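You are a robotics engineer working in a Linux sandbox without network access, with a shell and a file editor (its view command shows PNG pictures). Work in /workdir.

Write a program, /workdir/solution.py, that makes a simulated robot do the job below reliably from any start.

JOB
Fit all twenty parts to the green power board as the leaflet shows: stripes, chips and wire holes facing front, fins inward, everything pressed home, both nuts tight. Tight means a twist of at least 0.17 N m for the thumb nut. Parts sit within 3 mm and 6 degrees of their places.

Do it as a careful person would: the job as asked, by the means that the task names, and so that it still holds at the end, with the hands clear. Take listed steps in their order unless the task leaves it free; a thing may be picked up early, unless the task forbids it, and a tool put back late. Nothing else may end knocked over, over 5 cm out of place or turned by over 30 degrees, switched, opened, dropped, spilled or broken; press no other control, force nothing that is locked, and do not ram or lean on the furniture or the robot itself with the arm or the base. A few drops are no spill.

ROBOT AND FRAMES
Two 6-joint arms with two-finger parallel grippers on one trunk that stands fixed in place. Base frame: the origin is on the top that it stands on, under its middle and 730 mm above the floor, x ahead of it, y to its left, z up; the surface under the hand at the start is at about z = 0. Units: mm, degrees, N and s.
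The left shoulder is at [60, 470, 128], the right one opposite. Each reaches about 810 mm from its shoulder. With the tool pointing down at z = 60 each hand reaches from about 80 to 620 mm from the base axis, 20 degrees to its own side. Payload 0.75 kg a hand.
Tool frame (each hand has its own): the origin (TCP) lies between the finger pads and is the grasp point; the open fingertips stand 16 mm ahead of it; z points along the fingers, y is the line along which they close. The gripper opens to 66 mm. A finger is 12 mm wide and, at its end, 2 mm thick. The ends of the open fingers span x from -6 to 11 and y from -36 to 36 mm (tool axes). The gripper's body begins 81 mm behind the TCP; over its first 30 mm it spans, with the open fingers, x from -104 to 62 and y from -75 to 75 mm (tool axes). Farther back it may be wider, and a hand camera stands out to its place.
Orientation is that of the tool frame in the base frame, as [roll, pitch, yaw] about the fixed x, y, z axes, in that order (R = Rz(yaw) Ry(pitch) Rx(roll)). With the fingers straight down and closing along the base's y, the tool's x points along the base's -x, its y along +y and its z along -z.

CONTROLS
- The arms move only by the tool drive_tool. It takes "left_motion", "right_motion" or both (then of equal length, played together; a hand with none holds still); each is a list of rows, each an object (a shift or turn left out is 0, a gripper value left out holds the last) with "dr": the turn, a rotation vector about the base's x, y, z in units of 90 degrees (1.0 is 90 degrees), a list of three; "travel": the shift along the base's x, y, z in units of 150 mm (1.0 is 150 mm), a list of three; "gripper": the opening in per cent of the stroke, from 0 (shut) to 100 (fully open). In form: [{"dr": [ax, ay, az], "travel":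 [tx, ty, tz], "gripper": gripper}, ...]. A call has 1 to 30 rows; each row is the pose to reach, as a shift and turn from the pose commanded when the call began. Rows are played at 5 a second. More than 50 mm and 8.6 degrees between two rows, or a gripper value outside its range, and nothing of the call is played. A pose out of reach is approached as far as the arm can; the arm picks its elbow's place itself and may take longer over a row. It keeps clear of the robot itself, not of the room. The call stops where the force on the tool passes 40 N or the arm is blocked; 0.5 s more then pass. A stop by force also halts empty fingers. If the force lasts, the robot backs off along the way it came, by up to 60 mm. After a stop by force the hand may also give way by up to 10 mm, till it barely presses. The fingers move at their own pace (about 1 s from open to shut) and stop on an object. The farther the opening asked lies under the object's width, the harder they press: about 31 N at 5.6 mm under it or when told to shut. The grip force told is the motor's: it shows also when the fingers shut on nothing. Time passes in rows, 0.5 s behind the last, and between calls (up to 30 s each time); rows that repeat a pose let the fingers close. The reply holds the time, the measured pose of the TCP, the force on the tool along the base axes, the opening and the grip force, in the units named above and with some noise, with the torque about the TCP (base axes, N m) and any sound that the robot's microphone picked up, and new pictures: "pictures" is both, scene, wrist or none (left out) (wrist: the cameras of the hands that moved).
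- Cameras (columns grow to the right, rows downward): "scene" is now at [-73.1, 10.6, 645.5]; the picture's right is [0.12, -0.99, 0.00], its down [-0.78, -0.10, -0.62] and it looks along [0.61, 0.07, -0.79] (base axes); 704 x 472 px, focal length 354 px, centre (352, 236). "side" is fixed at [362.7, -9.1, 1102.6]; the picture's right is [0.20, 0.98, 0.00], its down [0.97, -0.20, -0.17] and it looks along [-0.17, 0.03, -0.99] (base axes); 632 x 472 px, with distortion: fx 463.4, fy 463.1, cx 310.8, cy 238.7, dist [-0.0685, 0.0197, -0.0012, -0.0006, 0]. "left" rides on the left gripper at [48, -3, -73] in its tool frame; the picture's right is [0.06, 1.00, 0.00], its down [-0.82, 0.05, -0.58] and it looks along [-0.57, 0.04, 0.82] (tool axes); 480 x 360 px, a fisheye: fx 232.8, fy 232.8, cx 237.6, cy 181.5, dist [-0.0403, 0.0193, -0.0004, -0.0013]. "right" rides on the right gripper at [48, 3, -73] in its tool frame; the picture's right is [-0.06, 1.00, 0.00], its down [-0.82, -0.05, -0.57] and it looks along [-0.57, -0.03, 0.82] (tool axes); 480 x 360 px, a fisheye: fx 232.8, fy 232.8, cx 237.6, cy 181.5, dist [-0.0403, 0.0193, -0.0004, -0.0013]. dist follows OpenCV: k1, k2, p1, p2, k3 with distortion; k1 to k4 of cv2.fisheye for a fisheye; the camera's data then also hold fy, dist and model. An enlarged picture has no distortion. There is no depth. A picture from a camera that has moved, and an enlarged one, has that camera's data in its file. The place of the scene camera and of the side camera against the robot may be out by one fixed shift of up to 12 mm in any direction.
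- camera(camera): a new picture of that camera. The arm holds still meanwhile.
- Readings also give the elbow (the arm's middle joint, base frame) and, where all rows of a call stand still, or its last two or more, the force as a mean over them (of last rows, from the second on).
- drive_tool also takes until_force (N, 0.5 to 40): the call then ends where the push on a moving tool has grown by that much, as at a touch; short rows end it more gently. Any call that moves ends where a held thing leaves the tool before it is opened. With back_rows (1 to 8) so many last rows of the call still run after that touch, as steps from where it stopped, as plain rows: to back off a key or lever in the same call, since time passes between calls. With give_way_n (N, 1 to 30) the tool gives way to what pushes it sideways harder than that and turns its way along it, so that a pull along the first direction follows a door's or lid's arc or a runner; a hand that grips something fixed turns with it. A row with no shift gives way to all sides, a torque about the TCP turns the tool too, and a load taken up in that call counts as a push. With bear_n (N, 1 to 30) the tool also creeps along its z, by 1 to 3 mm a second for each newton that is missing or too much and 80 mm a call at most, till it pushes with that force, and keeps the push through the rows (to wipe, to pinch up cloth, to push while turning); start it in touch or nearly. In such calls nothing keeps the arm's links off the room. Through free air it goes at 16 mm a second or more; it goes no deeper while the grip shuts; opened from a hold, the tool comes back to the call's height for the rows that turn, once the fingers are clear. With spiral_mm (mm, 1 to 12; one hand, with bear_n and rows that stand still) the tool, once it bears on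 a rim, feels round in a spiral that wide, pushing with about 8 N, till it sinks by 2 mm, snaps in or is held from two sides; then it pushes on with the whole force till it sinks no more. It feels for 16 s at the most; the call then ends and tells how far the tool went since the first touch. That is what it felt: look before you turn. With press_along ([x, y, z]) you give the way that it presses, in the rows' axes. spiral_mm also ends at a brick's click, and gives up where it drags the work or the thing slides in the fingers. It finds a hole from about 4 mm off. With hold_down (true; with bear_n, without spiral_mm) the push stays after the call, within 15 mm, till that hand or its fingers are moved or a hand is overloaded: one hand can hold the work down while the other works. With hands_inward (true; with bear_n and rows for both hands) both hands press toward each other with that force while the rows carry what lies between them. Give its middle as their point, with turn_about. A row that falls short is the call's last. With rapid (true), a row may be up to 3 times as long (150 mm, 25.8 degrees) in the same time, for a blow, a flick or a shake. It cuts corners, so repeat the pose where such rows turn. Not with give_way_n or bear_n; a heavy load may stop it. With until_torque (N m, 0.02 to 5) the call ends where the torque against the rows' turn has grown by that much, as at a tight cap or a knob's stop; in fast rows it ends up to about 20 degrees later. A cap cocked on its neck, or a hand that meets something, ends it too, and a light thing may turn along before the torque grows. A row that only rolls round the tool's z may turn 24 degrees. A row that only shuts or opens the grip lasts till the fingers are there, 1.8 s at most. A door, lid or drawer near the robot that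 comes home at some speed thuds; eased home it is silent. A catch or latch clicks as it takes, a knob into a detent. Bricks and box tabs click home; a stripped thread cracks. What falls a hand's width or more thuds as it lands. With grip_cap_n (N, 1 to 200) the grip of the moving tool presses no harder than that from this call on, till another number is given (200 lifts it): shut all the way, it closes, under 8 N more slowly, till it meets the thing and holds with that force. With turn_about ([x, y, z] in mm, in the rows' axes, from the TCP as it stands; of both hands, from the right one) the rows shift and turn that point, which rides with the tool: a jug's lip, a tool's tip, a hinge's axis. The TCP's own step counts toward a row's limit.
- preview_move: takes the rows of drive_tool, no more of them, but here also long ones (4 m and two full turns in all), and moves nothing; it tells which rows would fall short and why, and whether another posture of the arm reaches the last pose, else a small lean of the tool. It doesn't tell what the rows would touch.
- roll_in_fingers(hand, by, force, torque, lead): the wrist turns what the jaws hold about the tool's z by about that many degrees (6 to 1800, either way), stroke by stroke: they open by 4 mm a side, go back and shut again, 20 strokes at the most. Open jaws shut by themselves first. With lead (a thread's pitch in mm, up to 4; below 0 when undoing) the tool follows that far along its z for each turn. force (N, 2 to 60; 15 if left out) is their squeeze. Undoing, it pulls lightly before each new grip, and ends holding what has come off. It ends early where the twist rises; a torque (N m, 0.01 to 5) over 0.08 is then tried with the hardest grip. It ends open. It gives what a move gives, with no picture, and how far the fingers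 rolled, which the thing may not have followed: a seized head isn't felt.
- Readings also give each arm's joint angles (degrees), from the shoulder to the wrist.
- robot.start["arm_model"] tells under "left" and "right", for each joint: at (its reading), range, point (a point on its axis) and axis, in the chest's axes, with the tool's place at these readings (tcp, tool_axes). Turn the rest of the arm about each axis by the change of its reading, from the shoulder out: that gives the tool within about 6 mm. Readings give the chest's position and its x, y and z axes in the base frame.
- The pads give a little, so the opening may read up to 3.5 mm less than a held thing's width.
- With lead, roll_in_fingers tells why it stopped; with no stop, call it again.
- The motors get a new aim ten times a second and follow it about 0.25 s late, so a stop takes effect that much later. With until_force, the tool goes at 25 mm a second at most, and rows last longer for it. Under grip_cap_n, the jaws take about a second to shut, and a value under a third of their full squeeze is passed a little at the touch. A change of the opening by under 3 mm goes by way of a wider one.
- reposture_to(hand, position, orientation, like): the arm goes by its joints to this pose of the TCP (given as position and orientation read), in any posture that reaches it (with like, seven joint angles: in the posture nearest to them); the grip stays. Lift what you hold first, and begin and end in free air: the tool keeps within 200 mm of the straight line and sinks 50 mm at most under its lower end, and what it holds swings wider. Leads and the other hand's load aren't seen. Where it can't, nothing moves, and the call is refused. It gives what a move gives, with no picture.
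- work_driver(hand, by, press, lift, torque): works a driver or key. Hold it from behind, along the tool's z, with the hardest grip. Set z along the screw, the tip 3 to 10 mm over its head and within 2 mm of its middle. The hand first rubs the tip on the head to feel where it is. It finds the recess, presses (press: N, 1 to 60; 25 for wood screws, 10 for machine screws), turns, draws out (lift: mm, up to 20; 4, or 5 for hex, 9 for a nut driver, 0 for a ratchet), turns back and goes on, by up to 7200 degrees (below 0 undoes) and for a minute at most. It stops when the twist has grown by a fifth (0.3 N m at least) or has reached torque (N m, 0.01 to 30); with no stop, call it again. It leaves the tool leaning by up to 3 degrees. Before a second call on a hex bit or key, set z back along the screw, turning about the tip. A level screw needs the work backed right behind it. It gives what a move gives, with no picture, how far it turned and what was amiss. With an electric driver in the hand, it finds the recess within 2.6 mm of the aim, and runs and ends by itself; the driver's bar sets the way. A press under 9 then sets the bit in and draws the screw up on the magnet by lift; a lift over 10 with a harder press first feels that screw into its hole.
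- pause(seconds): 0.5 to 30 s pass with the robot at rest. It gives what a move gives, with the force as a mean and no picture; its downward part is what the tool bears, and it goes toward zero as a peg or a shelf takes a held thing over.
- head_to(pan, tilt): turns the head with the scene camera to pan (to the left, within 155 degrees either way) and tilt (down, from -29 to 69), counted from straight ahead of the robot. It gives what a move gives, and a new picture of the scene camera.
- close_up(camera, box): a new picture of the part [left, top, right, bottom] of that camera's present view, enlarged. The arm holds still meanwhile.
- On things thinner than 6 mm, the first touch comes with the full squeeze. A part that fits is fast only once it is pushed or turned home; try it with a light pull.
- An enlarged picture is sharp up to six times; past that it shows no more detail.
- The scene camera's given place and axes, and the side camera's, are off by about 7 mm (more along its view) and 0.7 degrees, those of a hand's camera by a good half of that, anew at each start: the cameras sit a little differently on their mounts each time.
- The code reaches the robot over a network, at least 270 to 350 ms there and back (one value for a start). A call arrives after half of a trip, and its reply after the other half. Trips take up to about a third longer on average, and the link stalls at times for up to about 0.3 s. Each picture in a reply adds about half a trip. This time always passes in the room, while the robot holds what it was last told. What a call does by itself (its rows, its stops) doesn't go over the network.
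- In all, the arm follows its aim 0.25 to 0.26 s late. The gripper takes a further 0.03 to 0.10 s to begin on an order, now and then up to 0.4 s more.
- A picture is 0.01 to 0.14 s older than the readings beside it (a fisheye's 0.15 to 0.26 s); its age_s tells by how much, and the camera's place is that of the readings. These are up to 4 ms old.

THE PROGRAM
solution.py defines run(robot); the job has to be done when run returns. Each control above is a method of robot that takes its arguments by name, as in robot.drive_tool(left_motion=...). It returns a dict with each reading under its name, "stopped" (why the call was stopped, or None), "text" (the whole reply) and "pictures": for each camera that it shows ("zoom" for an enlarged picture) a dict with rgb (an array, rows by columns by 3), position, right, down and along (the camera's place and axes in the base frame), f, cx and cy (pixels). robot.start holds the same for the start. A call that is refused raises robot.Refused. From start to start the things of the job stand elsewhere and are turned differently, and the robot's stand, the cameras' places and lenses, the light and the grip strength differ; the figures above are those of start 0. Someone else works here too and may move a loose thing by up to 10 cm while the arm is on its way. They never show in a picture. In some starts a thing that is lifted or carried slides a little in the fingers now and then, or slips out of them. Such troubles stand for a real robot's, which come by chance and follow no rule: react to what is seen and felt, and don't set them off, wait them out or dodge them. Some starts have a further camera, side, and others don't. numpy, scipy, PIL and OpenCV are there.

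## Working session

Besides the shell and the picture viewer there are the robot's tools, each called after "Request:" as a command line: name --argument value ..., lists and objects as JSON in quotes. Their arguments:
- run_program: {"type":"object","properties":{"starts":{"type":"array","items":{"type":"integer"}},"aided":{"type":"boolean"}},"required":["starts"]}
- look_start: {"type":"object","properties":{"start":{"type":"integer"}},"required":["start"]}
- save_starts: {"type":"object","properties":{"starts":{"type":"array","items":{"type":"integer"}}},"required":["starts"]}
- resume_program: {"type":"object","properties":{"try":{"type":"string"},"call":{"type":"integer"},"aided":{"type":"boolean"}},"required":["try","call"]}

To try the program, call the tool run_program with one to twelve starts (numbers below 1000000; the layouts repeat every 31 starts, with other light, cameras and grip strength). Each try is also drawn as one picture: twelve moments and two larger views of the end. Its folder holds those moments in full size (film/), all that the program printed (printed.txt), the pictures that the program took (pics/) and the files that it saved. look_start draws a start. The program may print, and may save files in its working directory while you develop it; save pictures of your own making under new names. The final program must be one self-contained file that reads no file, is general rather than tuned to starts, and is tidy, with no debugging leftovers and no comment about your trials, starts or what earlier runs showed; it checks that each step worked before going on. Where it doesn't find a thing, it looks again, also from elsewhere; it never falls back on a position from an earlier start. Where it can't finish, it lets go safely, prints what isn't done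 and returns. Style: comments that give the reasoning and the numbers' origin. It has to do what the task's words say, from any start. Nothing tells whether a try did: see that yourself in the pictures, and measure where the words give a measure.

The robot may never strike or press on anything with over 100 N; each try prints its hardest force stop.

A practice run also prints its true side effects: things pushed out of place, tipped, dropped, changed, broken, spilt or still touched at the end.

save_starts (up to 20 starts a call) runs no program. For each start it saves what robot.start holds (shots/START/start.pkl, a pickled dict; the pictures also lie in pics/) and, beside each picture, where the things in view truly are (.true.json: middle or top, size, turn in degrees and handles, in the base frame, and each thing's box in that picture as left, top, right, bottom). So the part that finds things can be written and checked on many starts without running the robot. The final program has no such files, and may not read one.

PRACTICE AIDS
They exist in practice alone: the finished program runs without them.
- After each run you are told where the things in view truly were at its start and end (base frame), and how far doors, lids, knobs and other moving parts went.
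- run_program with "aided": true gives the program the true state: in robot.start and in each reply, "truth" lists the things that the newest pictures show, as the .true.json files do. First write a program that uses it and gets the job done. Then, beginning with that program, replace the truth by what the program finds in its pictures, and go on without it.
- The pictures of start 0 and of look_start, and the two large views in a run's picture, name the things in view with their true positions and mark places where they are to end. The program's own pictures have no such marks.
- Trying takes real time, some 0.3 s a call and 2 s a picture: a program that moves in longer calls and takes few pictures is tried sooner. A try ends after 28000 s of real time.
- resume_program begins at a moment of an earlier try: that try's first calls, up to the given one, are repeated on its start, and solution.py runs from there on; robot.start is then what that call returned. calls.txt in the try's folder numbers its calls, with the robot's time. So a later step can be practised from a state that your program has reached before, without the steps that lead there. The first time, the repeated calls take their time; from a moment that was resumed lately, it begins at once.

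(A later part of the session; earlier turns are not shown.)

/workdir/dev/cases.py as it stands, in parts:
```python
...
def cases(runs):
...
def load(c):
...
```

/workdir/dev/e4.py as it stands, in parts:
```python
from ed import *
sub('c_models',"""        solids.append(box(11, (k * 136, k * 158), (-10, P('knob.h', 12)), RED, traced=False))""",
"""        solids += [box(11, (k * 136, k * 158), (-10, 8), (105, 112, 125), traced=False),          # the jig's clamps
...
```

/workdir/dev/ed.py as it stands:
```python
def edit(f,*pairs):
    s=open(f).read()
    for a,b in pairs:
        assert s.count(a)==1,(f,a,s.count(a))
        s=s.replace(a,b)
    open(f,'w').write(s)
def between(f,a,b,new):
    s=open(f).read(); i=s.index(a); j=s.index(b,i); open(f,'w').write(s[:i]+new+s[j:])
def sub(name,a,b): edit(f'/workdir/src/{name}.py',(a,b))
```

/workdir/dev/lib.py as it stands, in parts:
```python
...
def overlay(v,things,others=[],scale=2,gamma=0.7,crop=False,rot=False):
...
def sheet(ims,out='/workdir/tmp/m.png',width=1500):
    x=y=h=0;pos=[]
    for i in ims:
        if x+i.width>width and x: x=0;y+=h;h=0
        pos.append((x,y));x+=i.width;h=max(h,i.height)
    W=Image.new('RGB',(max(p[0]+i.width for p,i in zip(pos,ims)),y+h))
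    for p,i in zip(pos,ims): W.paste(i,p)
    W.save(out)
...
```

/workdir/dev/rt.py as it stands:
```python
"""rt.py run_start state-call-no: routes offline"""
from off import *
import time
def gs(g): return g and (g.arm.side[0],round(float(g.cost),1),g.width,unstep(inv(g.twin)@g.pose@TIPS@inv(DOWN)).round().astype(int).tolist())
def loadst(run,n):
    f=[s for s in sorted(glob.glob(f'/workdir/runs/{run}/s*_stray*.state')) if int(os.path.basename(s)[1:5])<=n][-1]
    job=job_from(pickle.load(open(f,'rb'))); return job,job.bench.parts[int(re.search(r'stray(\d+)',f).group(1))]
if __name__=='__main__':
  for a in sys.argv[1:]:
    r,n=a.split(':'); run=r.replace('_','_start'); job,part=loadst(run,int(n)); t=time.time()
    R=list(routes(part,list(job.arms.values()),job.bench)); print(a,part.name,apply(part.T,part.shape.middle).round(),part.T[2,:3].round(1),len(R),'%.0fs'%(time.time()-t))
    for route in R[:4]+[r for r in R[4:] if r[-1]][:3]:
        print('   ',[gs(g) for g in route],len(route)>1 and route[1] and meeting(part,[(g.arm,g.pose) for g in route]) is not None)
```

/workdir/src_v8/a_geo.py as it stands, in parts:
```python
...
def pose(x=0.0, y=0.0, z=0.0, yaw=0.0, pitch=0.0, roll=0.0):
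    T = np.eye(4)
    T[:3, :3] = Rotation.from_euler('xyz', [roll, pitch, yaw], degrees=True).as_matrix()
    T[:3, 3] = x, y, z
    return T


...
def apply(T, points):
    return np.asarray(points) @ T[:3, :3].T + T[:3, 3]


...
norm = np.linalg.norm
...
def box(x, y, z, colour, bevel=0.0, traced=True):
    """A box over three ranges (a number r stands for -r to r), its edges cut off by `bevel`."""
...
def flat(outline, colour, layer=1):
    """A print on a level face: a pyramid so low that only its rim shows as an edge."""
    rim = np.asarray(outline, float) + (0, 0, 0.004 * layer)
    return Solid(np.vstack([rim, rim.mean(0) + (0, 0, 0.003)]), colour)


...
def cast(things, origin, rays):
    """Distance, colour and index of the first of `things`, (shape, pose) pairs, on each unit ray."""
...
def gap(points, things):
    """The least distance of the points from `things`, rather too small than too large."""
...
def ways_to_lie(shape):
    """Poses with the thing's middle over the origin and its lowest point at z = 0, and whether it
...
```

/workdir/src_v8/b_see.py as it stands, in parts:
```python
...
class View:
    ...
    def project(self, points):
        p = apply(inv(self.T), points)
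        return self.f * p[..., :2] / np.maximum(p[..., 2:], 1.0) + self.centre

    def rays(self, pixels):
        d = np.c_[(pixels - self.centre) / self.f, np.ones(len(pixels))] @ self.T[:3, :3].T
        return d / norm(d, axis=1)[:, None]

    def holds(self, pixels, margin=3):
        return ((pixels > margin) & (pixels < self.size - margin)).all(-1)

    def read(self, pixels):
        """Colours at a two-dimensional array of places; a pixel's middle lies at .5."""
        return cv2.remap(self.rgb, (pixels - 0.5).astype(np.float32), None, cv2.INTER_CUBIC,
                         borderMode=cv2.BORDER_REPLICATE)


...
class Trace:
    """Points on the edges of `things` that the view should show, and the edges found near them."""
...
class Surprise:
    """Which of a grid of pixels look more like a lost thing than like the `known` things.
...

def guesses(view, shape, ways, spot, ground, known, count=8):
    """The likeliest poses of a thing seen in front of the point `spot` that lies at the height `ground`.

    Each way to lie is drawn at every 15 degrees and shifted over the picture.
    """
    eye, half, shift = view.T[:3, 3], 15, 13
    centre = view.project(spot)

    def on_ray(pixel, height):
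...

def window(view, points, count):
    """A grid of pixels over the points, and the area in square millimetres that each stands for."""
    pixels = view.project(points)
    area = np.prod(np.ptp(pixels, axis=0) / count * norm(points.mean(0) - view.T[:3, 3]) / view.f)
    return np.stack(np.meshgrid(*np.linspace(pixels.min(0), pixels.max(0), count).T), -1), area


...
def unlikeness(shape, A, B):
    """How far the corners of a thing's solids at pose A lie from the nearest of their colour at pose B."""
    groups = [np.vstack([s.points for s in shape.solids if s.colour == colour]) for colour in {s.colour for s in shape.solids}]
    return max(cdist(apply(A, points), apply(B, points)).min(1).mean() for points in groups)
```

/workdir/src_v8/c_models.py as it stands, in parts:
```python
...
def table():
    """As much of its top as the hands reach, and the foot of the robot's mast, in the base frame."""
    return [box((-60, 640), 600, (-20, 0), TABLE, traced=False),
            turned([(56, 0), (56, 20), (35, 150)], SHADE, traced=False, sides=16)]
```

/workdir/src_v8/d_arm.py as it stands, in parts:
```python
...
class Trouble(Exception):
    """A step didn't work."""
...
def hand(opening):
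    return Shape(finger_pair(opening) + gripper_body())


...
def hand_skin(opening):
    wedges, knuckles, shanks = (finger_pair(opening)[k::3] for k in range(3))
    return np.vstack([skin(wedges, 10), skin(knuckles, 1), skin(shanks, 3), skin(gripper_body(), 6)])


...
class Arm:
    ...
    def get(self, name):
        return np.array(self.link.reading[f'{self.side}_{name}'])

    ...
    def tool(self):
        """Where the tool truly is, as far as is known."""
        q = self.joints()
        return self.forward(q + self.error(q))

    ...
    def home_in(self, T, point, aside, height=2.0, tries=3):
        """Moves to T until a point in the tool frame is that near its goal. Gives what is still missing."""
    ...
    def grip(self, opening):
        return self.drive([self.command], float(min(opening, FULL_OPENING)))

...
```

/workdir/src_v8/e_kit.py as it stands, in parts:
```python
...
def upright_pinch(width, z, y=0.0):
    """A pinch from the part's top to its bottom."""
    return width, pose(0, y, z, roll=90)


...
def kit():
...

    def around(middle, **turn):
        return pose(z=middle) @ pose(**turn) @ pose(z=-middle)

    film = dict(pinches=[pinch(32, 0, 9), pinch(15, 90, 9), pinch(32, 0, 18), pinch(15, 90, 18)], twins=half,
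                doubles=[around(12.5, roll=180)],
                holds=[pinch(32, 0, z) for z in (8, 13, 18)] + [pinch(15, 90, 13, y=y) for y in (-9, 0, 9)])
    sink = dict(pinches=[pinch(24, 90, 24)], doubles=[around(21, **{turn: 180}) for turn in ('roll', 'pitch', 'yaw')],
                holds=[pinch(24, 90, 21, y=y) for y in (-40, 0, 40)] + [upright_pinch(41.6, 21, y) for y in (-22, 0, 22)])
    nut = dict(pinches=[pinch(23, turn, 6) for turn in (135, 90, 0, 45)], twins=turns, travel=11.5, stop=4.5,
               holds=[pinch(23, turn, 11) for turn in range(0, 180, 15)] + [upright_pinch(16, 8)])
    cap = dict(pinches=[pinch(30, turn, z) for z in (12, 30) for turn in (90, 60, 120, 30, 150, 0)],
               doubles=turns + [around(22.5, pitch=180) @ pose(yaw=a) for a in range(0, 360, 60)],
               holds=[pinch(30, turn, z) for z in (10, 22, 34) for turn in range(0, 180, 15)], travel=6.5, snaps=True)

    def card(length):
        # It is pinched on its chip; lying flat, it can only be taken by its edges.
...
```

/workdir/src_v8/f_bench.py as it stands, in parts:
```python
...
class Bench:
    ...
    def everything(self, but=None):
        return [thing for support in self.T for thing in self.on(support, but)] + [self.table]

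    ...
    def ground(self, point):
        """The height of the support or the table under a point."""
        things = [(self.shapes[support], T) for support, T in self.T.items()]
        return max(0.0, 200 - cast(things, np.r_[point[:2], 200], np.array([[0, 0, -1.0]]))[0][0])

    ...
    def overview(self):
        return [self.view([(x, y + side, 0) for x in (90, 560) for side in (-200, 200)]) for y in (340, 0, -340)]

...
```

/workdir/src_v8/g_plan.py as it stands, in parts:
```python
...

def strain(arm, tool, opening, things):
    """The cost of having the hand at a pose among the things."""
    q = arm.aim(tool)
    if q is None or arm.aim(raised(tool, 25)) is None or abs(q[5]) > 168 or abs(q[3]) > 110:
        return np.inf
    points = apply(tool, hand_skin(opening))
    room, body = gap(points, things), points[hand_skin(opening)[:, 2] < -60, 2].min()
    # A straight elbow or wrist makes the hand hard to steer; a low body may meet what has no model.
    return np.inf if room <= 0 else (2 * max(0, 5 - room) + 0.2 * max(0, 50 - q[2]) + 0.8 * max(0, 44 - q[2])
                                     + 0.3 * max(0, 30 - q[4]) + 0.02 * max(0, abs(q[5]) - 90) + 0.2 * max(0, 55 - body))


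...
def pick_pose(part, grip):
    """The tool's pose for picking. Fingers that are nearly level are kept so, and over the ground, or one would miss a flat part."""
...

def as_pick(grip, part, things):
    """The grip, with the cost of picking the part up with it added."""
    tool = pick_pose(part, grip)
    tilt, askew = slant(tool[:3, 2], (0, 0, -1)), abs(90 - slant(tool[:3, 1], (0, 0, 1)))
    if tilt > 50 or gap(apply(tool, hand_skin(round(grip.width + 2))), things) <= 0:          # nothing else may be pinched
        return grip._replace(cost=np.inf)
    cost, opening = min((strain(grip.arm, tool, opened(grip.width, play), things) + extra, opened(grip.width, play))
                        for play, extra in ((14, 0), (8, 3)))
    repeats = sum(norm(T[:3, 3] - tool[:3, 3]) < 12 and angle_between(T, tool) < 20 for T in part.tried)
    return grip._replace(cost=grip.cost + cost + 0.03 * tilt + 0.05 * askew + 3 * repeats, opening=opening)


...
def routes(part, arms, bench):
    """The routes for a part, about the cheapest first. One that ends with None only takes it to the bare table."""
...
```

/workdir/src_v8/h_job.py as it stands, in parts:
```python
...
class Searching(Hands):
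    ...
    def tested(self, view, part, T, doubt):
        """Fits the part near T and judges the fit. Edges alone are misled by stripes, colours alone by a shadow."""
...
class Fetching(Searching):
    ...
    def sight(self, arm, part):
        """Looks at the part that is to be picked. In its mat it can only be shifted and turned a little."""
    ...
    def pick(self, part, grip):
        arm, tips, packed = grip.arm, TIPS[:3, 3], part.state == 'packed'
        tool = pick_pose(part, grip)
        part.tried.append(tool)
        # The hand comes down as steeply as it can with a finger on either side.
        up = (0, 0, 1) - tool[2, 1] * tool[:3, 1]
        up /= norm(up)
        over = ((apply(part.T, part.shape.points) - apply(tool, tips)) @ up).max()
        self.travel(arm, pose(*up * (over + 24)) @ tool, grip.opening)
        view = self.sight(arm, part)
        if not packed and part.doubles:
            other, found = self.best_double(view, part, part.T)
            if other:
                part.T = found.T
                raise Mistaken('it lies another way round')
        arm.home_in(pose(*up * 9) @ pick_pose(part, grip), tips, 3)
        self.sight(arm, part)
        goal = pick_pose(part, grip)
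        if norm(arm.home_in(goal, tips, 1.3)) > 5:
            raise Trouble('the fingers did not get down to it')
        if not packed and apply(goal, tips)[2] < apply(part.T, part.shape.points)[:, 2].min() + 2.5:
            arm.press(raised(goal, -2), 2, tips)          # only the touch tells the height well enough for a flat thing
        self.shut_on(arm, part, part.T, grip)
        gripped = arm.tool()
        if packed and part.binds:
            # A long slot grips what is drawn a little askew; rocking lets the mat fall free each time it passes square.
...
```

```bash
cd /workdir; cat src/a_geo.py | sed -n 1,205p | cut -c1-180
```

```text
import collections
import contextlib
import functools
import itertools

import cv2
import numpy as np
from scipy.spatial import ConvexHull
from scipy.spatial.distance import cdist
from scipy.spatial.transform import Rotation


# ------------------------------------------------------------------------------------------------
# Poses are 4 x 4 matrices, in millimetres. Angles are in degrees unless a name says otherwise.
# ------------------------------------------------------------------------------------------------

def pose(x=0.0, y=0.0, z=0.0, yaw=0.0, pitch=0.0, roll=0.0):
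    T = np.eye(4)
    T[:3, :3] = Rotation.from_euler('xyz', [roll, pitch, yaw], degrees=True).as_matrix()
    T[:3, 3] = x, y, z
    return T


def step(d):
    """The pose of a shift d[:3] and a rotation vector d[3:]."""
    T = np.eye(4)
    T[:3, :3] = Rotation.from_rotvec(d[3:], degrees=True).as_matrix()
    T[:3, 3] = d[:3]
    return T


def unstep(T):
    return np.r_[T[:3, 3], Rotation.from_matrix(T[:3, :3]).as_rotvec(degrees=True)]


def apply(T, points):
    return np.asarray(points) @ T[:3, :3].T + T[:3, 3]


def raised(T, by):
    return pose(z=by) @ T


def yaw_of(T):
    return np.degrees(np.arctan2(T[1, 0], T[0, 0]))


def angle_between(A, B):
    return norm(unstep(inv(A) @ B)[3:])


def slant(a, b):
    """The angle between two unit vectors."""
    return np.degrees(np.arccos(np.clip(np.dot(a, b), -1, 1)))


def wrap(angle, period=360.0):
    return (angle + period / 2) % period - period / 2


inv = np.linalg.inv
norm = np.linalg.norm


# ------------------------------------------------------------------------------------------------
# Things are modelled as coloured convex solids; prints and holes are very flat solids on top.
# ------------------------------------------------------------------------------------------------

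class Solid:
    """The convex hull of some points. One that isn't `traced` only hides what lies behind it."""

    def __init__(self, points, colour, traced=True):
        self.points, self.colour, self.traced = np.asarray(points, float), colour, traced

    def moved(self, T):
        return Solid(apply(T, self.points), self.colour, self.traced)


def box(x, y, z, colour, bevel=0.0, traced=True):
    """A box over three ranges (a number r stands for -r to r), its edges cut off by `bevel`."""
    spans = np.array([(-s, s) if np.isscalar(s) else s for s in (x, y, z)], float)
    middle, half = spans.mean(1), np.abs(spans[:, 1] - spans[:, 0]) / 2
    corners = np.array(list(itertools.product((-1, 1), repeat=3)))
    cuts = 1 - np.eye(3) if bevel else np.zeros((1, 3))
    return Solid(np.vstack([middle + corners * (half - bevel * c) for c in cuts]), colour, traced)


def arc(radius, z, start=0.0, end=360.0, sides=48):
    a = np.radians(np.linspace(start, end, sides, endpoint=end - start < 360))
    return np.c_[radius * np.cos(a), radius * np.sin(a), np.full(sides, z)]


def turned(profile, colour, traced=True, **kw):
    """A body of revolution about z, from (radius, z) pairs."""
    return Solid(np.vstack([arc(r, z, **kw) for r, z in profile]), colour, traced)


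def flat(outline, colour, layer=1):
    """A print on a level face: a pyramid so low that only its rim shows as an edge."""
    rim = np.asarray(outline, float) + (0, 0, 0.004 * layer)
    return Solid(np.vstack([rim, rim.mean(0) + (0, 0, 0.003)]), colour)


def disc(x, y, z, radius, colour, layer=1):
    return flat(arc(radius, z, sides=32) + (x, y, 0), colour, layer)


def patch(x, y, z, half_x, half_y, colour, layer=1):
    return flat([(x + i * half_x, y + j * half_y, z) for i in (-1, 1) for j in (-1, 1)], colour, layer)


class Shape:
    """Solids joined to one rigid thing, with the tables that rays and edge tracing need."""

    def __init__(self, solids):
        self.solids = solids
        self.points = np.vstack([s.points for s in solids])
        self.middle = (self.points.min(0) + self.points.max(0)) / 2
        self.radius = norm(self.points - self.middle, axis=1).max()
        self.colours = np.array([s.colour for s in solids], float)
        self.centres = np.array([(s.points.min(0) + s.points.max(0)) / 2 for s in solids])
        self.radii = np.array([norm(s.points - c, axis=1).max() for s, c in zip(solids, self.centres)])
        self.planes, ends, faces, first = [], [np.zeros((0, 2), int)], [np.zeros((0, 2, 3))], 0
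        for solid in solids:
            hull = ConvexHull(solid.points)
            self.planes.append(hull.equations[np.unique(hull.equations.round(6), axis=0, return_index=True)[1]])
            i, k = np.nonzero(hull.neighbors > np.arange(len(hull.neighbors))[:, None])
            normals = np.stack([hull.equations[i, :3], hull.equations[hull.neighbors[i, k], :3]], 1)
            real = solid.traced & ((normals[:, 0] * normals[:, 1]).sum(1) < 0.9999)
            ends.append(first + np.c_[hull.simplices[i, (k + 1) % 3], hull.simplices[i, (k + 2) % 3]][real])
            faces.append(normals[real])
            first += len(solid.points)
        self.ends, self.faces = np.vstack(ends), np.vstack(faces)
        self.sharp = (self.faces[:, 0] * self.faces[:, 1]).sum(1) < np.cos(np.radians(25))

    @functools.lru_cache(maxsize=None)
    def without(self, indices):
        return Shape([s for k, s in enumerate(self.solids) if k not in indices])

    def blank(self):
        """The same thing without edges to trace."""
        return Shape([Solid(s.points, s.colour, False) for s in self.solids])


def cast(things, origin, rays):
    """Distance, colour and index of the first of `things`, (shape, pose) pairs, on each unit ray."""
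    distance = np.full(len(rays), np.inf)
    colour, which = np.full((len(rays), 3), np.nan), np.full(len(rays), -1)
    for index, (shape, T) in enumerate(things):
        o, d = apply(inv(T), origin), rays @ T[:3, :3]
        centres = shape.centres - o
        passes = (centres ** 2).sum(1)[:, None] - (centres @ d.T) ** 2 < shape.radii[:, None] ** 2
        for k in np.nonzero(passes.any(1))[0]:
            near, planes = np.nonzero(passes[k])[0], shape.planes[k]
            slope = d[near] @ planes[:, :3].T
            t = -(planes[:, :3] @ o + planes[:, 3]) / np.where(slope == 0, 1e-12, slope)
            enter, leave = np.where(slope < 0, t, 0).max(1), np.where(slope >= 0, t, np.inf).min(1)
            hit = (enter < leave) & (enter < distance[near])
            distance[near[hit]], colour[near[hit]], which[near[hit]] = enter[hit], shape.colours[k], index
    return distance, colour, which


def gap(points, things):
    """The least distance of the points from `things`, rather too small than too large."""
    least = 30.0
    for shape, T in things:
        local = apply(inv(T), points)
        for k in np.nonzero(cdist(shape.centres, local).min(1) < shape.radii + least)[0]:
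            planes, own = shape.planes[k], shape.solids[k].points
            from_box = norm(local - np.clip(local, own.min(0), own.max(0)), axis=1)
            from_faces = (local @ planes[:, :3].T + planes[:, 3]).max(1)
            least = min(least, np.where(from_box > 0, np.maximum(from_box, from_faces), from_faces).min())
    return least


def corners(shape, T, margin=0.0):
    low, high = shape.points.min(0) - margin, shape.points.max(0) + margin
    return apply(T, list(itertools.product(*zip(low, high))))


def ways_to_lie(shape):
    """Poses with the thing's middle over the origin and its lowest point at z = 0, and whether it
    would rest so by itself. They lie about 25 degrees apart, since it may also lean on something."""
    faces = ConvexHull(shape.points - shape.middle).equations
    feet = -faces[:, 3:] * faces[:, :3]
    rests = faces[(feet @ faces[:, :3].T + faces[:, 3]).max(1) < 0.3]
    others = np.random.default_rng(0).normal(size=(600, 3))
    kept, ways = np.zeros((0, 3)), []
    for k, down in enumerate([*rests[np.argsort(-rests[:, 3]), :3], *others / norm(others, axis=1)[:, None]]):
        if (kept @ down < np.cos(np.radians(22))).all():
            kept = np.vstack([kept, down])
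            across = np.cross(down, np.eye(3)[np.argmin(np.abs(down))])
            T = np.eye(4)
            T[:3, :3] = across / norm(across), np.cross(across, down) / norm(across), -down
            T = T @ pose(*-shape.middle)
            ways.append((raised(T, -apply(T, shape.points)[:, 2].min()), k < len(rests)))
    return ways


def skin(solids, parts=7):
    """Points spread over the faces of the solids."""
    shares = np.array([(i, j, parts - i - j) for i in range(parts + 1) for j in range(parts + 1 - i)]) / parts
    points = [(shares @ s.points[ConvexHull(s.points).simplices]).reshape(-1, 3) for s in solids]
    return np.unique(np.vstack(points).round(1), axis=0)
```

```bash
cd /workdir/dev; cat > edge.py <<'E'
import os; os.environ['OMP_NUM_THREADS']='1'; os.environ['OPENBLAS_NUM_THREADS']='1'
from cases import *
import sys,time,multiprocessing as mp
cv2.setNumThreads(1)
C=list(cases([os.path.basename(p) for p in sorted(glob.glob('/workdir/runs/'+sys.argv[1]+'_*')) if os.path.exists(p+'/log.txt')]))
def eguess(view,shape,ways,spot,ground,known,count=8,DIL=int(os.environ.get('DIL',7)),C0=float(os.environ.get('C0',0.1))):
    eye,centre=view.T[:3,3],view.project(spot)
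    def on_ray(pixel,height):
        ray=view.rays(pixel[None])[0]; return eye+ray*(height-eye[2])/ray[2]
    distance=norm(on_ray(centre,ground+12)-eye); n=160; grain=shape.radius*view.f/distance/60
    px=centre+grain*np.stack(np.meshgrid(*[np.arange(-n,n+1)]*2),-1)
    logs=np.log(np.maximum(view.read(px),0)+40).astype(np.float32)
    gy,gx=np.gradient(logs,axis=(0,1)); ok=view.holds(px)
    maps=[]
    m2=(gx**2+gy**2).sum(2); s=m2/(m2+0.04**2)*ok
    for a in np.arange(12)*np.pi/12:
        r=s*(((gx*np.cos(a)+gy*np.sin(a))**2).sum(2)/(m2+1e-9))**8
        maps.append(cv2.GaussianBlur(cv2.dilate(cv2.GaussianBlur(r.astype(np.float32),(0,0),1),np.ones((DIL,DIL))),(0,0),2))
    maps=np.array(maps); maps-=maps.mean(0)+C0
    sh=np.stack(np.meshgrid(*[np.arange(-60,61,4)]*2),-1).reshape(-1,2); flat=maps.ravel(); W=2*n+1; found=[]
    for (way,rests),yaw in itertools.product(ways,range(0,360,15)):
        height=ground+apply(way,shape.middle)[2]
        t=Trace(view,[(shape,pose(*on_ray(centre,height)[:2],ground,yaw)@way)],[],spacing=6*grain,most=300)
        if len(t.points)<8: continue
        ij=np.clip(((t.pixels-centre)/grain).round().astype(int),-n+60,n-60)+n
        b=(np.arctan2(t.normals[:,1],t.normals[:,0])*12/np.pi).round().astype(int)%12
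        w=1/np.sqrt(np.bincount(b,minlength=12)[b])
        sc=flat[(b*W*W+ij[:,1]*W+ij[:,0])[None]+(sh[:,1]*W+sh[:,0])[:,None]]@w
        k=sc.argmax(); found.append((sc[k],pose(*on_ray(centre+grain*sh[k],height)[:2],ground,yaw)@way))
    best=[]
    for _,T in sorted(found,key=lambda f:-f[0])[:300]:
        if len(best)<count and all(unlikeness(shape,T,o)>0.12*shape.radius for o in best): best.append(T)
    return best
def one(k):
    job,part,view,close,spot=load(C[k]); ways=ways_to_lie(part.shape); known=job.bench.everything(part); out=f'{k} {part.name[:10]} '; ims=[]
    for v in (view,close):
        if v is close: spot=apply(best.T,part.shape.middle)*(1,1,0) if not os.environ.get('AT') else np.array([368,222,0.])
        t=time.time(); G=eguess(v,part.shape,ways,spot,job.bench.ground(spot),known+v.cover,count=16); t=time.time()-t
        F=[job.tested(v,part,T,[3,3,3,8,8,8]) for T in G]; i=int(np.argmax([f.merit for f in F])); f=best=F[i]
        out+='| %.0fs rank %d q%.2f m%.0f %s %s '%(t,i,f.quality,f.merit,apply(f.T,part.shape.middle).round(),f.T[2,:3].round(1))
        v.name=str(k); im=overlay(v,[(part.shape,f.T)],known,scale=1,crop=True); im.thumbnail((250,250)); ims.append(im)
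    print(out,flush=True); return ims
if __name__=='__main__':
    with mp.Pool(2) as p: sheet(sum(p.map(one,[int(a) for a in sys.argv[2:]],1),[]),width=1500)
E
AT=1 python edge.py 038 44 45 47 49 50 52
```

```text
45 rear heat  | 6s rank 4 q0.68 m135 [330. 283.  48.] [ 0.1 -0.4 -0.9] | 7s rank 12 q0.74 m101 [314. 207.  51.] [-0.3 -0.7  0.7] 
44 rear heat  | 8s rank 7 q0.83 m973 [369. 223.  48.] [0.5 0.8 0.2] | 7s rank 7 q0.47 m93 [313. 208.  50.] [0.1 1.  0. ] 
47 rear heat  | 8s rank 13 q0.35 m148 [367. 217.  46.] [ 0.6 -0.8 -0.1] | 7s rank 5 q0.49 m101 [312. 207.  48.] [0.1 1.  0. ] 
49 rear heat  | 8s rank 11 q0.82 m845 [369. 223.  48.] [0.5 0.8 0.2] | 7s rank 5 q0.48 m97 [315. 209.  51.] [ 0.1  1.  -0.1] 
50 rear heat  | 6s rank 2 q0.77 m249 [332. 264.  47.] [ 0.   0.4 -0.9] | 7s rank 6 q0.70 m48 [324. 186.  41.] [ 0.3  0.3 -0.9] 
52 rear heat  | 8s rank 8 q0.72 m648 [366. 218.  50.] [ 0.5 -0.8 -0.2] | 7s rank 6 q0.51 m75 [311. 205.  48.] [0.1 1.  0. ] 
```

View /workdir/tmp/m.png

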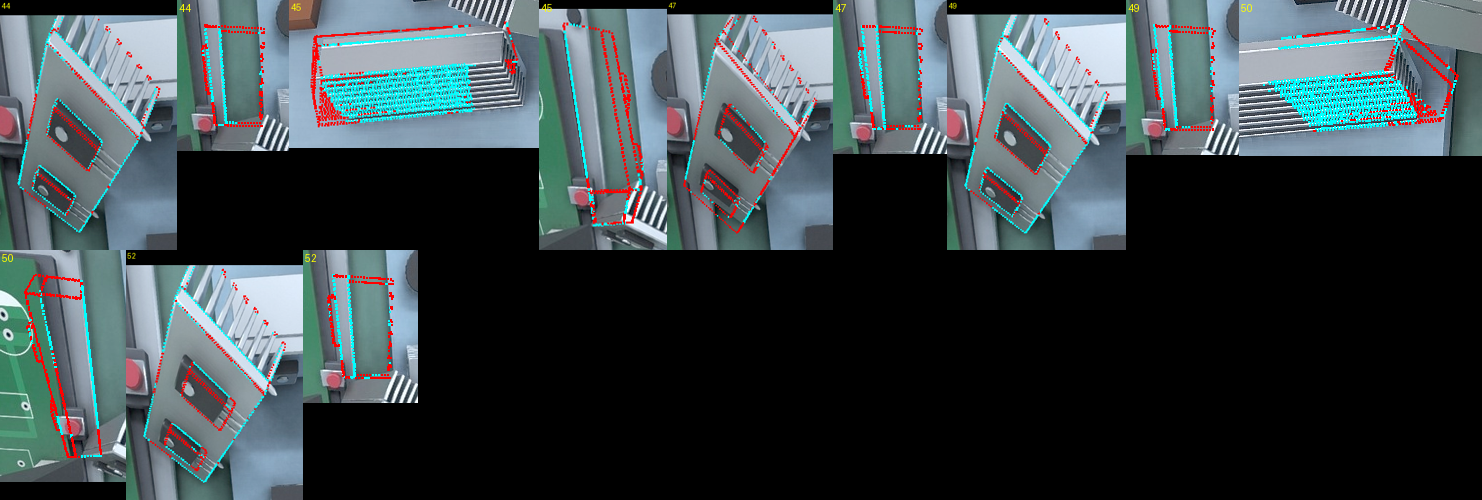

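```bash
cd /workdir/dev; python - <<'E'
s=open('edge.py').read()
a=s.index("    logs=np.log"); b=s.index("    sh=np.stack")
s=s[:a]+'''    def resp(rgb,dil):
        gy,gx=np.gradient(np.log(np.maximum(rgb,0)+40).astype(np.float32),axis=(0,1)); maps=[]
        m2=(gx**2+gy**2).sum(2); s=m2/(m2+0.04**2)
        for a in np.arange(12)*np.pi/12:
            r=s*(((gx*np.cos(a)+gy*np.sin(a))**2).sum(2)/(m2+1e-9))**8
            maps.append(cv2.GaussianBlur(cv2.dilate(cv2.GaussianBlur(r.astype(np.float32),(0,0),1),np.ones((dil,dil))),(0,0),2))
        return np.array(maps)
    drawn=cv2.GaussianBlur(np.nan_to_num(cast(known,eye,view.rays(px.reshape(-1,2)))[1]).reshape(2*n+1,-1,3),(0,0),1)
    maps=resp(view.read(px),DIL)*view.holds(px)*(1-float(os.environ.get('K',0.8))*resp(drawn,DIL+4)); maps-=maps.mean(0)+C0
'''+s[b:]
open('edge.py','w').write(s)
E
AT=1 python edge.py 038 44 45 47 49 50 52; AT=1 K=1 C0=0.03 python edge.py 038 44 45 47 49 50 52
```

```text
45 rear heat  | 7s rank 9 q0.77 m371 [331. 267.  42.] [ 0.  -0.3  1. ] | 7s rank 12 q0.83 m60 [370. 235.  37.] [0.4 0.9 0. ] 
44 rear heat  | 9s rank 0 q0.83 m973 [369. 223.  48.] [0.5 0.8 0.2] | 7s rank 7 q0.46 m92 [365. 222.  35.] [-0.4 -0.3  0.8] 
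47 rear heat  | 8s rank 1 q0.83 m925 [369. 223.  48.] [0.5 0.8 0.2] | 7s rank 13 q0.68 m185 [366. 251.  52.] [-0.4 -0.5 -0.8] 
49 rear heat  | 8s rank 0 q0.81 m838 [369. 223.  48.] [0.5 0.8 0.2] | 7s rank 6 q0.47 m58 [373. 253.  40.] [-0.4  0.3  0.8] 
50 rear heat  | 7s rank 10 q0.80 m398 [331. 266.  43.] [ 0.  -0.3  1. ] | 7s rank 0 q0.34 m62 [355. 227.  48.] [-0.4  0.8  0.5] 
52 rear heat  | 8s rank 4 q0.81 m895 [369. 223.  48.] [0.5 0.8 0.2] | 7s rank 13 q0.68 m169 [366. 251.  51.] [-0.4 -0.4 -0.8] 
45 rear heat  | 7s rank 13 q0.51 m133 [350. 205.  65.] [ 0.5 -0.7 -0.5] | 7s rank 2 q0.34 m55 [361. 231.  48.] [-0.3  0.8  0.5] 
44 rear heat  | 8s rank 0 q0.83 m973 [369. 223.  48.] [0.5 0.8 0.2] | 7s rank 10 q0.46 m92 [365. 222.  35.] [-0.4 -0.3  0.8] 
47 rear heat  | 7s rank 1 q0.83 m925 [369. 223.  48.] [0.5 0.8 0.2] | 6s rank 15 q0.68 m185 [366. 251.  52.] [-0.4 -0.5 -0.8] 
49 rear heat  | 7s rank 0 q0.81 m838 [369. 223.  48.] [0.5 0.8 0.2] | 6s rank 11 q0.47 m77 [365. 220.  49.] [ 0.5 -0.5  0.7] 
50 rear heat  | 6s rank 0 q0.52 m105 [351. 215.  58.] [-0.6  0.5 -0.7] | 6s rank 0 q0.34 m62 [355. 227.  48.] [-0.4  0.8  0.5] 
52 rear heat  | 8s rank 4 q0.81 m895 [369. 223.  48.] [0.5 0.8 0.2] | 7s rank 13 q0.68 m169 [366. 251.  51.] [-0.4 -0.4 -0.8] 
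```

View /workdir/tmp/m.png

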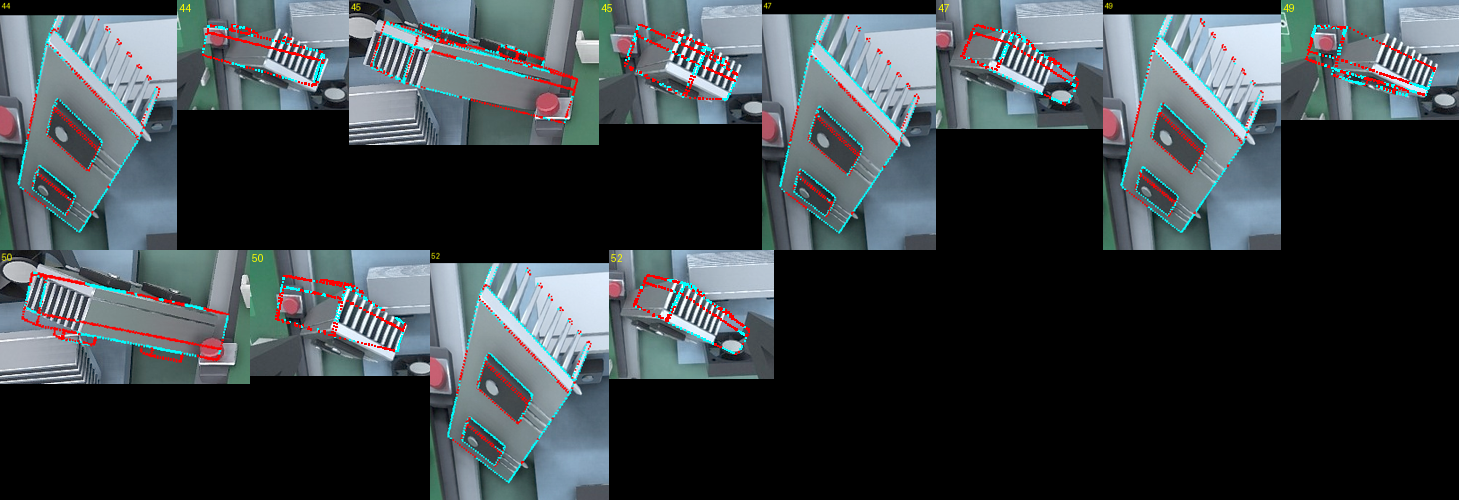

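```bash
cd /workdir/dev; cat > edge2.py <<'E'
from edge import *
def two(k):
    job,part,view,close,spot=load(C[k]); ways=ways_to_lie(part.shape); known=job.bench.everything(part)+view.cover; g=job.bench.ground(spot); out=f'{k} {part.name[:10]:10s} '
    for G in (guesses(view,part.shape,ways,spot,g,known),eguess(view,part.shape,ways,spot,g,known,count=8)):
        F=[job.tested(view,part,T,[2,2,2,7,7,7]) for T in G]; m=np.array([f.merit for f in F]); i=int(np.argmax(m>0.9*m.max())); f=F[m.argmax()]
        out+='| r%d q%.2f m%4.0f '%(i,f.quality,f.merit)
    print(out,flush=True)
with mp.Pool(2) as p: p.map(two,[int(a) for a in sys.argv[2:]] or range(len(C)),1)
E
K=1 C0=0.05 timeout 575 python edge2.py 038 0 3 4 5 7 8 10 11 12 13 14 15 16 18 21 22 25 26 29 32 33 37 39 40 41 42 53 54 55 57 58 | sort -n | paste - -
```

```text
0 relay      | r0 q0.91 m 333 | r2 q0.92 m 343 	3 relay      | r0 q0.96 m 340 | r0 q0.96 m 340 
4 rear heat  | r3 q0.80 m 627 | r2 q0.73 m 536 	5 rear heat  | r1 q0.81 m 680 | r0 q0.87 m 789 
7 large tran | r0 q0.96 m1399 | r0 q0.96 m1390 	8 ring choke | r1 q0.81 m 234 | r0 q0.81 m 232 
10 large tran | r0 q0.97 m1146 | r0 q0.97 m1141 	11 front heat | r0 q0.91 m1215 | r5 q0.77 m 771 
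12 ring choke | r0 q0.78 m 379 | r0 q0.79 m 387 	13 large tran | r0 q0.91 m1184 | r0 q0.90 m1188 
14 red card   | r2 q0.97 m 746 | r0 q0.76 m 254 	15 red card   | r2 q0.55 m 273 | r2 q0.63 m 306 
16 rear heat  | r0 q0.99 m1116 | r4 q0.94 m 974 	18 rear heat  | r0 q0.99 m1449 | r2 q0.90 m1048 
21 left thumb | r0 q0.88 m 152 | r3 q0.93 m 177 	22 left thumb | r0 q0.92 m 145 | r1 q0.92 m 146 
25 fuse       | r0 q0.88 m  98 | r0 q0.92 m 106 	26 fuse       | r0 q0.83 m  98 | r0 q0.79 m  88 
29 striped ca | r0 q0.84 m 814 | r1 q0.87 m 857 	32 striped ca | r5 q0.85 m 573 | r5 q0.83 m 572 
33 blue card  | r0 q0.80 m 592 | r0 q0.76 m 544 	37 front heat | r3 q0.63 m 268 | r4 q0.96 m1205 
39 front heat | r1 q0.99 m1358 | r0 q0.81 m 813 	40 small tran | r0 q0.84 m 255 | r0 q0.82 m 243 
41 fan        | r0 q0.94 m1258 | r0 q0.95 m1288 	42 large tran | r0 q0.99 m1738 | r0 q0.99 m1741 
53 ring choke | r0 q0.84 m 327 | r0 q0.84 m 322 	54 clamp bar  | r4 q1.00 m2024 | r3 q0.99 m2008 
55 rear heat  | r1 q0.98 m2159 | r7 q0.65 m 579 	57 rear heat  | r4 q0.94 m2216 | r1 q0.94 m2265 
58 terminal b | r3 q0.92 m 131 | r0 q0.92 m 132 	
```

```bash
cd /workdir/dev; cat > e5.py <<'E'
from ed import *
between('/workdir/src/b_see.py','def guesses(','def window(','''def square(middle, half, grain):
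    return middle + grain * np.stack(np.meshgrid(*[np.arange(-half, half + 1)] * 2), -1)


def colour_judge(view, shape, known, centre, distance):
    """A function that shifts a pose seen at the pixel `centre` to where its colours fit: gives score and pixel."""
    half, shift = 15, 13
    grain = 1.15 * shape.radius * view.f / distance / half
    surprise = Surprise(view, square(centre, half + shift, grain), shape, known)
    # A known thing that stands in front may hide it.
    hidden = (surprise.distance < distance - shape.radius / 2).reshape(*surprise.gain.shape[:2], 1)
    gain = np.where(hidden, np.maximum(surprise.gain, 0), surprise.gain)
    gain = (gain + gain.max(2, keepdims=True)) / 2          # the grid is too coarse to hit a fin's colour each time
    pixels, rays = square(centre, shift, grain).reshape(-1, 2), view.rays(square(centre, half, grain).reshape(-1, 2))
    windows = np.lib.stride_tricks.sliding_window_view(gain, (2 * half + 1, 2 * half + 1), (0, 1)).reshape(len(pixels), -1)

    def judge(T):
        colour = cast([(shape, T)], view.T[:3, 3], rays)[1]
        scores = windows @ (colour == surprise.palette[:, None]).all(2).ravel()
        return scores.max(), pixels[np.argmax(scores)]
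    return judge


def edge_maps(rgb, spread):
    """For each of twelve directions, how plainly an edge across it shows within `spread` pixels, from 0 to 1."""
    down, right = np.gradient(np.log(np.maximum(rgb, 0) + 40).astype(np.float32), axis=(0, 1))
    power, maps = (down ** 2 + right ** 2).sum(2) + 1e-9, []
    for angle in np.radians(np.arange(0, 180, 15)):
        share = ((right * np.cos(angle) + down * np.sin(angle)) ** 2).sum(2) / power
        plain = cv2.GaussianBlur(share ** 8 * power / (power + 0.04 ** 2), (0, 0), 1)
        maps.append(cv2.GaussianBlur(cv2.dilate(plain, np.ones((2 * spread + 1,) * 2)), (0, 0), 2))
    return np.array(maps)


def edge_judge(view, shape, known, centre, distance):
    """The same by the edges that the known things don't explain. Bare metal takes on the colours around it."""
    half, shift = 160, 60
    grain = shape.radius * view.f / distance / shift
    pixels = square(centre, half, grain)
    drawn = np.nan_to_num(cast(known, view.T[:3, 3], view.rays(pixels.reshape(-1, 2)))[1]).reshape(len(pixels), -1, 3)
    maps = edge_maps(view.read(pixels), 3) * view.holds(pixels) * (1 - edge_maps(cv2.GaussianBlur(drawn, (0, 0), 1), 5))
    maps -= maps.mean(0) + 0.05                             # clutter has edges in all directions
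    shifts = square(0, shift // 4, 4).reshape(-1, 2)

    def judge(T):
        trace = Trace(view, [(shape, T)], [], spacing=6 * grain, most=300)
        cells = np.clip(((trace.pixels - centre) / grain).round().astype(int), shift - half, half - shift) + half
        ways = (np.degrees(np.arctan2(trace.normals[:, 1], trace.normals[:, 0])) / 15).round().astype(int) % 12
        # Many edges in one direction, such as fins, tell little more than a few.
        scores = maps[ways, cells[:, 1] + shifts[:, 1:], cells[:, 0] + shifts[:, :1]] @ np.bincount(ways)[ways] ** -0.5
        return scores.max(), centre + grain * shifts[np.argmax(scores)]
    return judge


def guesses(view, shape, ways, spot, ground, known):
    """The likeliest poses of a thing seen in front of the point `spot` that lies at the height `ground`.

    Each way to lie is drawn at every 15 degrees and shifted over the picture.
    """
    eye, centre, best = view.T[:3, 3], view.project(spot), []

    def on_ray(pixel, height):
        ray = view.rays(pixel[None])[0]
        return eye + ray * (height - eye[2]) / ray[2]

    def lying(pixel, way, yaw):
        return pose(*on_ray(pixel, ground + apply(way, shape.middle)[2])[:2], ground, yaw) @ way

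    for method, count in ((colour_judge, 7), (edge_judge, 14)):
        judge, found = method(view, shape, known, centre, norm(on_ray(centre, ground + 12) - eye)), []
        for (way, rests), yaw in itertools.product(ways, range(0, 360, 15)):
            score, pixel = judge(lying(centre, way, yaw))
            found.append((score * (1.0 if rests else 0.92), lying(pixel, way, yaw)))
        for _, T in sorted(found, key=lambda f: -f[0])[:300]:
            # Of poses that differ little, or only by the thing's own likeness to itself, the first will do.
            if len(best) < count and all(unlikeness(shape, T, other) > 0.12 * shape.radius for other in best):
                best.append(T)
    return best


''')
# reverse clearance
sub('g_plan','''def strain(arm, tool, opening, things):''','''def room_for(tool, opening, things):
    """The hand's distance from the things. A thin post may pass between the hand's points, so theirs count too."""
    theirs = np.vstack([apply(T, shape.points) for shape, T in things])
    return min(gap(apply(tool, hand_skin(opening)), things), gap(theirs[theirs[:, 2] > 30], [(hand(opening), tool)]))


def strain(arm, tool, opening, things):''')
sub('g_plan','''    points = apply(tool, hand_skin(opening))
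    room, body = gap(points, things), points[hand_skin(opening)[:, 2] < -60, 2].min()
''','''    points = hand_skin(opening)
    room, body = room_for(tool, opening, things), apply(tool, points[points[:, 2] < -60])[:, 2].min()
''')
sub('g_plan','''def as_pick(grip, part, things):''','''def way_up(tool):
    """The steepest way that the hand can come and go with a finger on either side of a thing."""
    up = (0, 0, 1) - tool[2, 1] * tool[:3, 1]
    return up / norm(up)


def as_pick(grip, part, things):''')
sub('g_plan','''    repeats = sum(''','''    if cost < np.inf and askew > 10 and min(room_for(pose(*way_up(tool) * by) @ tool, opening, things) for by in (15, 35)) <= 0:
        return grip._replace(cost=np.inf)
    repeats = sum(''')
sub('h_job','''        # The hand comes down as steeply as it can with a finger on either side.
        up = (0, 0, 1) - tool[2, 1] * tool[:3, 1]
        up /= norm(up)
''','''        up = way_up(tool)
''')
sub('h_job','''        arm.home_in(pose(*up * 9) @ pick_pose(part, grip), tips, 3)
        self.sight(arm, part)
''','''        if norm(arm.home_in(pose(*up * 9) @ pick_pose(part, grip), tips, 3)) > 8:
            raise Trouble('the hand met something')
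        self.sight(arm, part)
''')
sub('e_kit','upright_pinch(41.6, 21, y) for y in (-22, 0, 22)','upright_pinch(41.6, 21, y) for y in (-36, -22, 0, 22, 36)')
sub('f_bench','''        return [self.view([(x, y + side, 0) for x in (90, 560) for side in (-200, 200)]) for y in (340, 0, -340)]''',
'''        fields = [((90, 560), y) for y in (340, 0, -340)] + [((-70, 130), y) for y in (200, -200)]
        return [self.view([(x, y + side, 0) for x in span for side in (-200, 200)]) for span, y in fields]''')
sub('c_models','box((-60, 640), 600,','box((-110, 640), 600,')
E
python e5.py; cat > t_room.py <<'E'
from rt import *
job,part=loadst('039_start35',196); arm=job.arms['left']; things=job.bench.everything(part); t=time.time()
R=list(routes(part,list(job.arms.values()),job.bench)); print(time.time()-t)
for r in R[:8]: print([gs(g) for g in r],r[0].opening, '%.1f'%room_for(pick_pose(part,r[0]),r[0].opening,things))
E
python t_room.py;  timeout 500 python bench_loc.py 038 44 45 47 49 52 21 57 16 2>&1 | sort -n | cut -c1-110
```

```text
6.755990505218506
[('l', 10.8, 41.6, [-2, -35, 21, -62, 80, -80]), None] 56 3.7
[('l', 11.4, 41.6, [-2, -35, 21, 76, 58, 58]), None] 56 2.1
[('l', 12.5, 41.6, [-2, -35, 21, 81, 47, 47]), None] 56 3.7
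[('l', 17.3, 41.6, [3, -38, 21, -52, 91, -91]), None] 56 5.8
[('l', 20.0, 41.6, [4, -36, 21, -69, 69, -69]), None] 50 1.4
[('l', 21.8, 41.6, [3, -24, 21, 81, 47, 47]), None] 50 1.6
[('l', 25.6, 41.6, [0, -22, 21, -52, 91, -91]), None] 50 0.6
16 rear heat si OK head q0.99 g0.12 | q0.99 m1409 g0.17 sunk 3.1 [365. 211.  12.] [-1.  0.  0.] 29s
21 left thumb n OK head q0.95 g0.28 | q0.73 m74 g0.20 sunk -4.2 [387. 251.  30.] [-1.   0.3 -0. ] 10s
44 rear heat si OK head q0.82 g-0.01 | q0.78 m344 g0.06 sunk 0.6 [369. 223.  47.] [0.6 0.8 0.2] 29s
45 rear heat si -- head q0.67 g0.00 | q0.38 m39 g-0.02 sunk -3.4 [357. 224.  43.] [-0.4  0.4 -0.8] 27s
47 rear heat si OK head q0.83 g-0.01 | q0.84 m382 g0.05 sunk 0.6 [370. 223.  47.] [0.6 0.8 0.2] 30s
49 rear heat si OK head q0.81 g-0.02 | q0.87 m411 g0.04 sunk 1.0 [370. 224.  47.] [0.6 0.8 0.2] 30s
52 rear heat si OK head q0.81 g-0.01 | q0.80 m364 g0.05 sunk 0.7 [370. 223.  47.] [0.6 0.8 0.2] 32s
57 rear heat si OK head q0.93 g0.11 | q0.96 m975 g0.08 sunk 0.6 [ 59. 143.  15.] [1. 0. 0.] 33s
```

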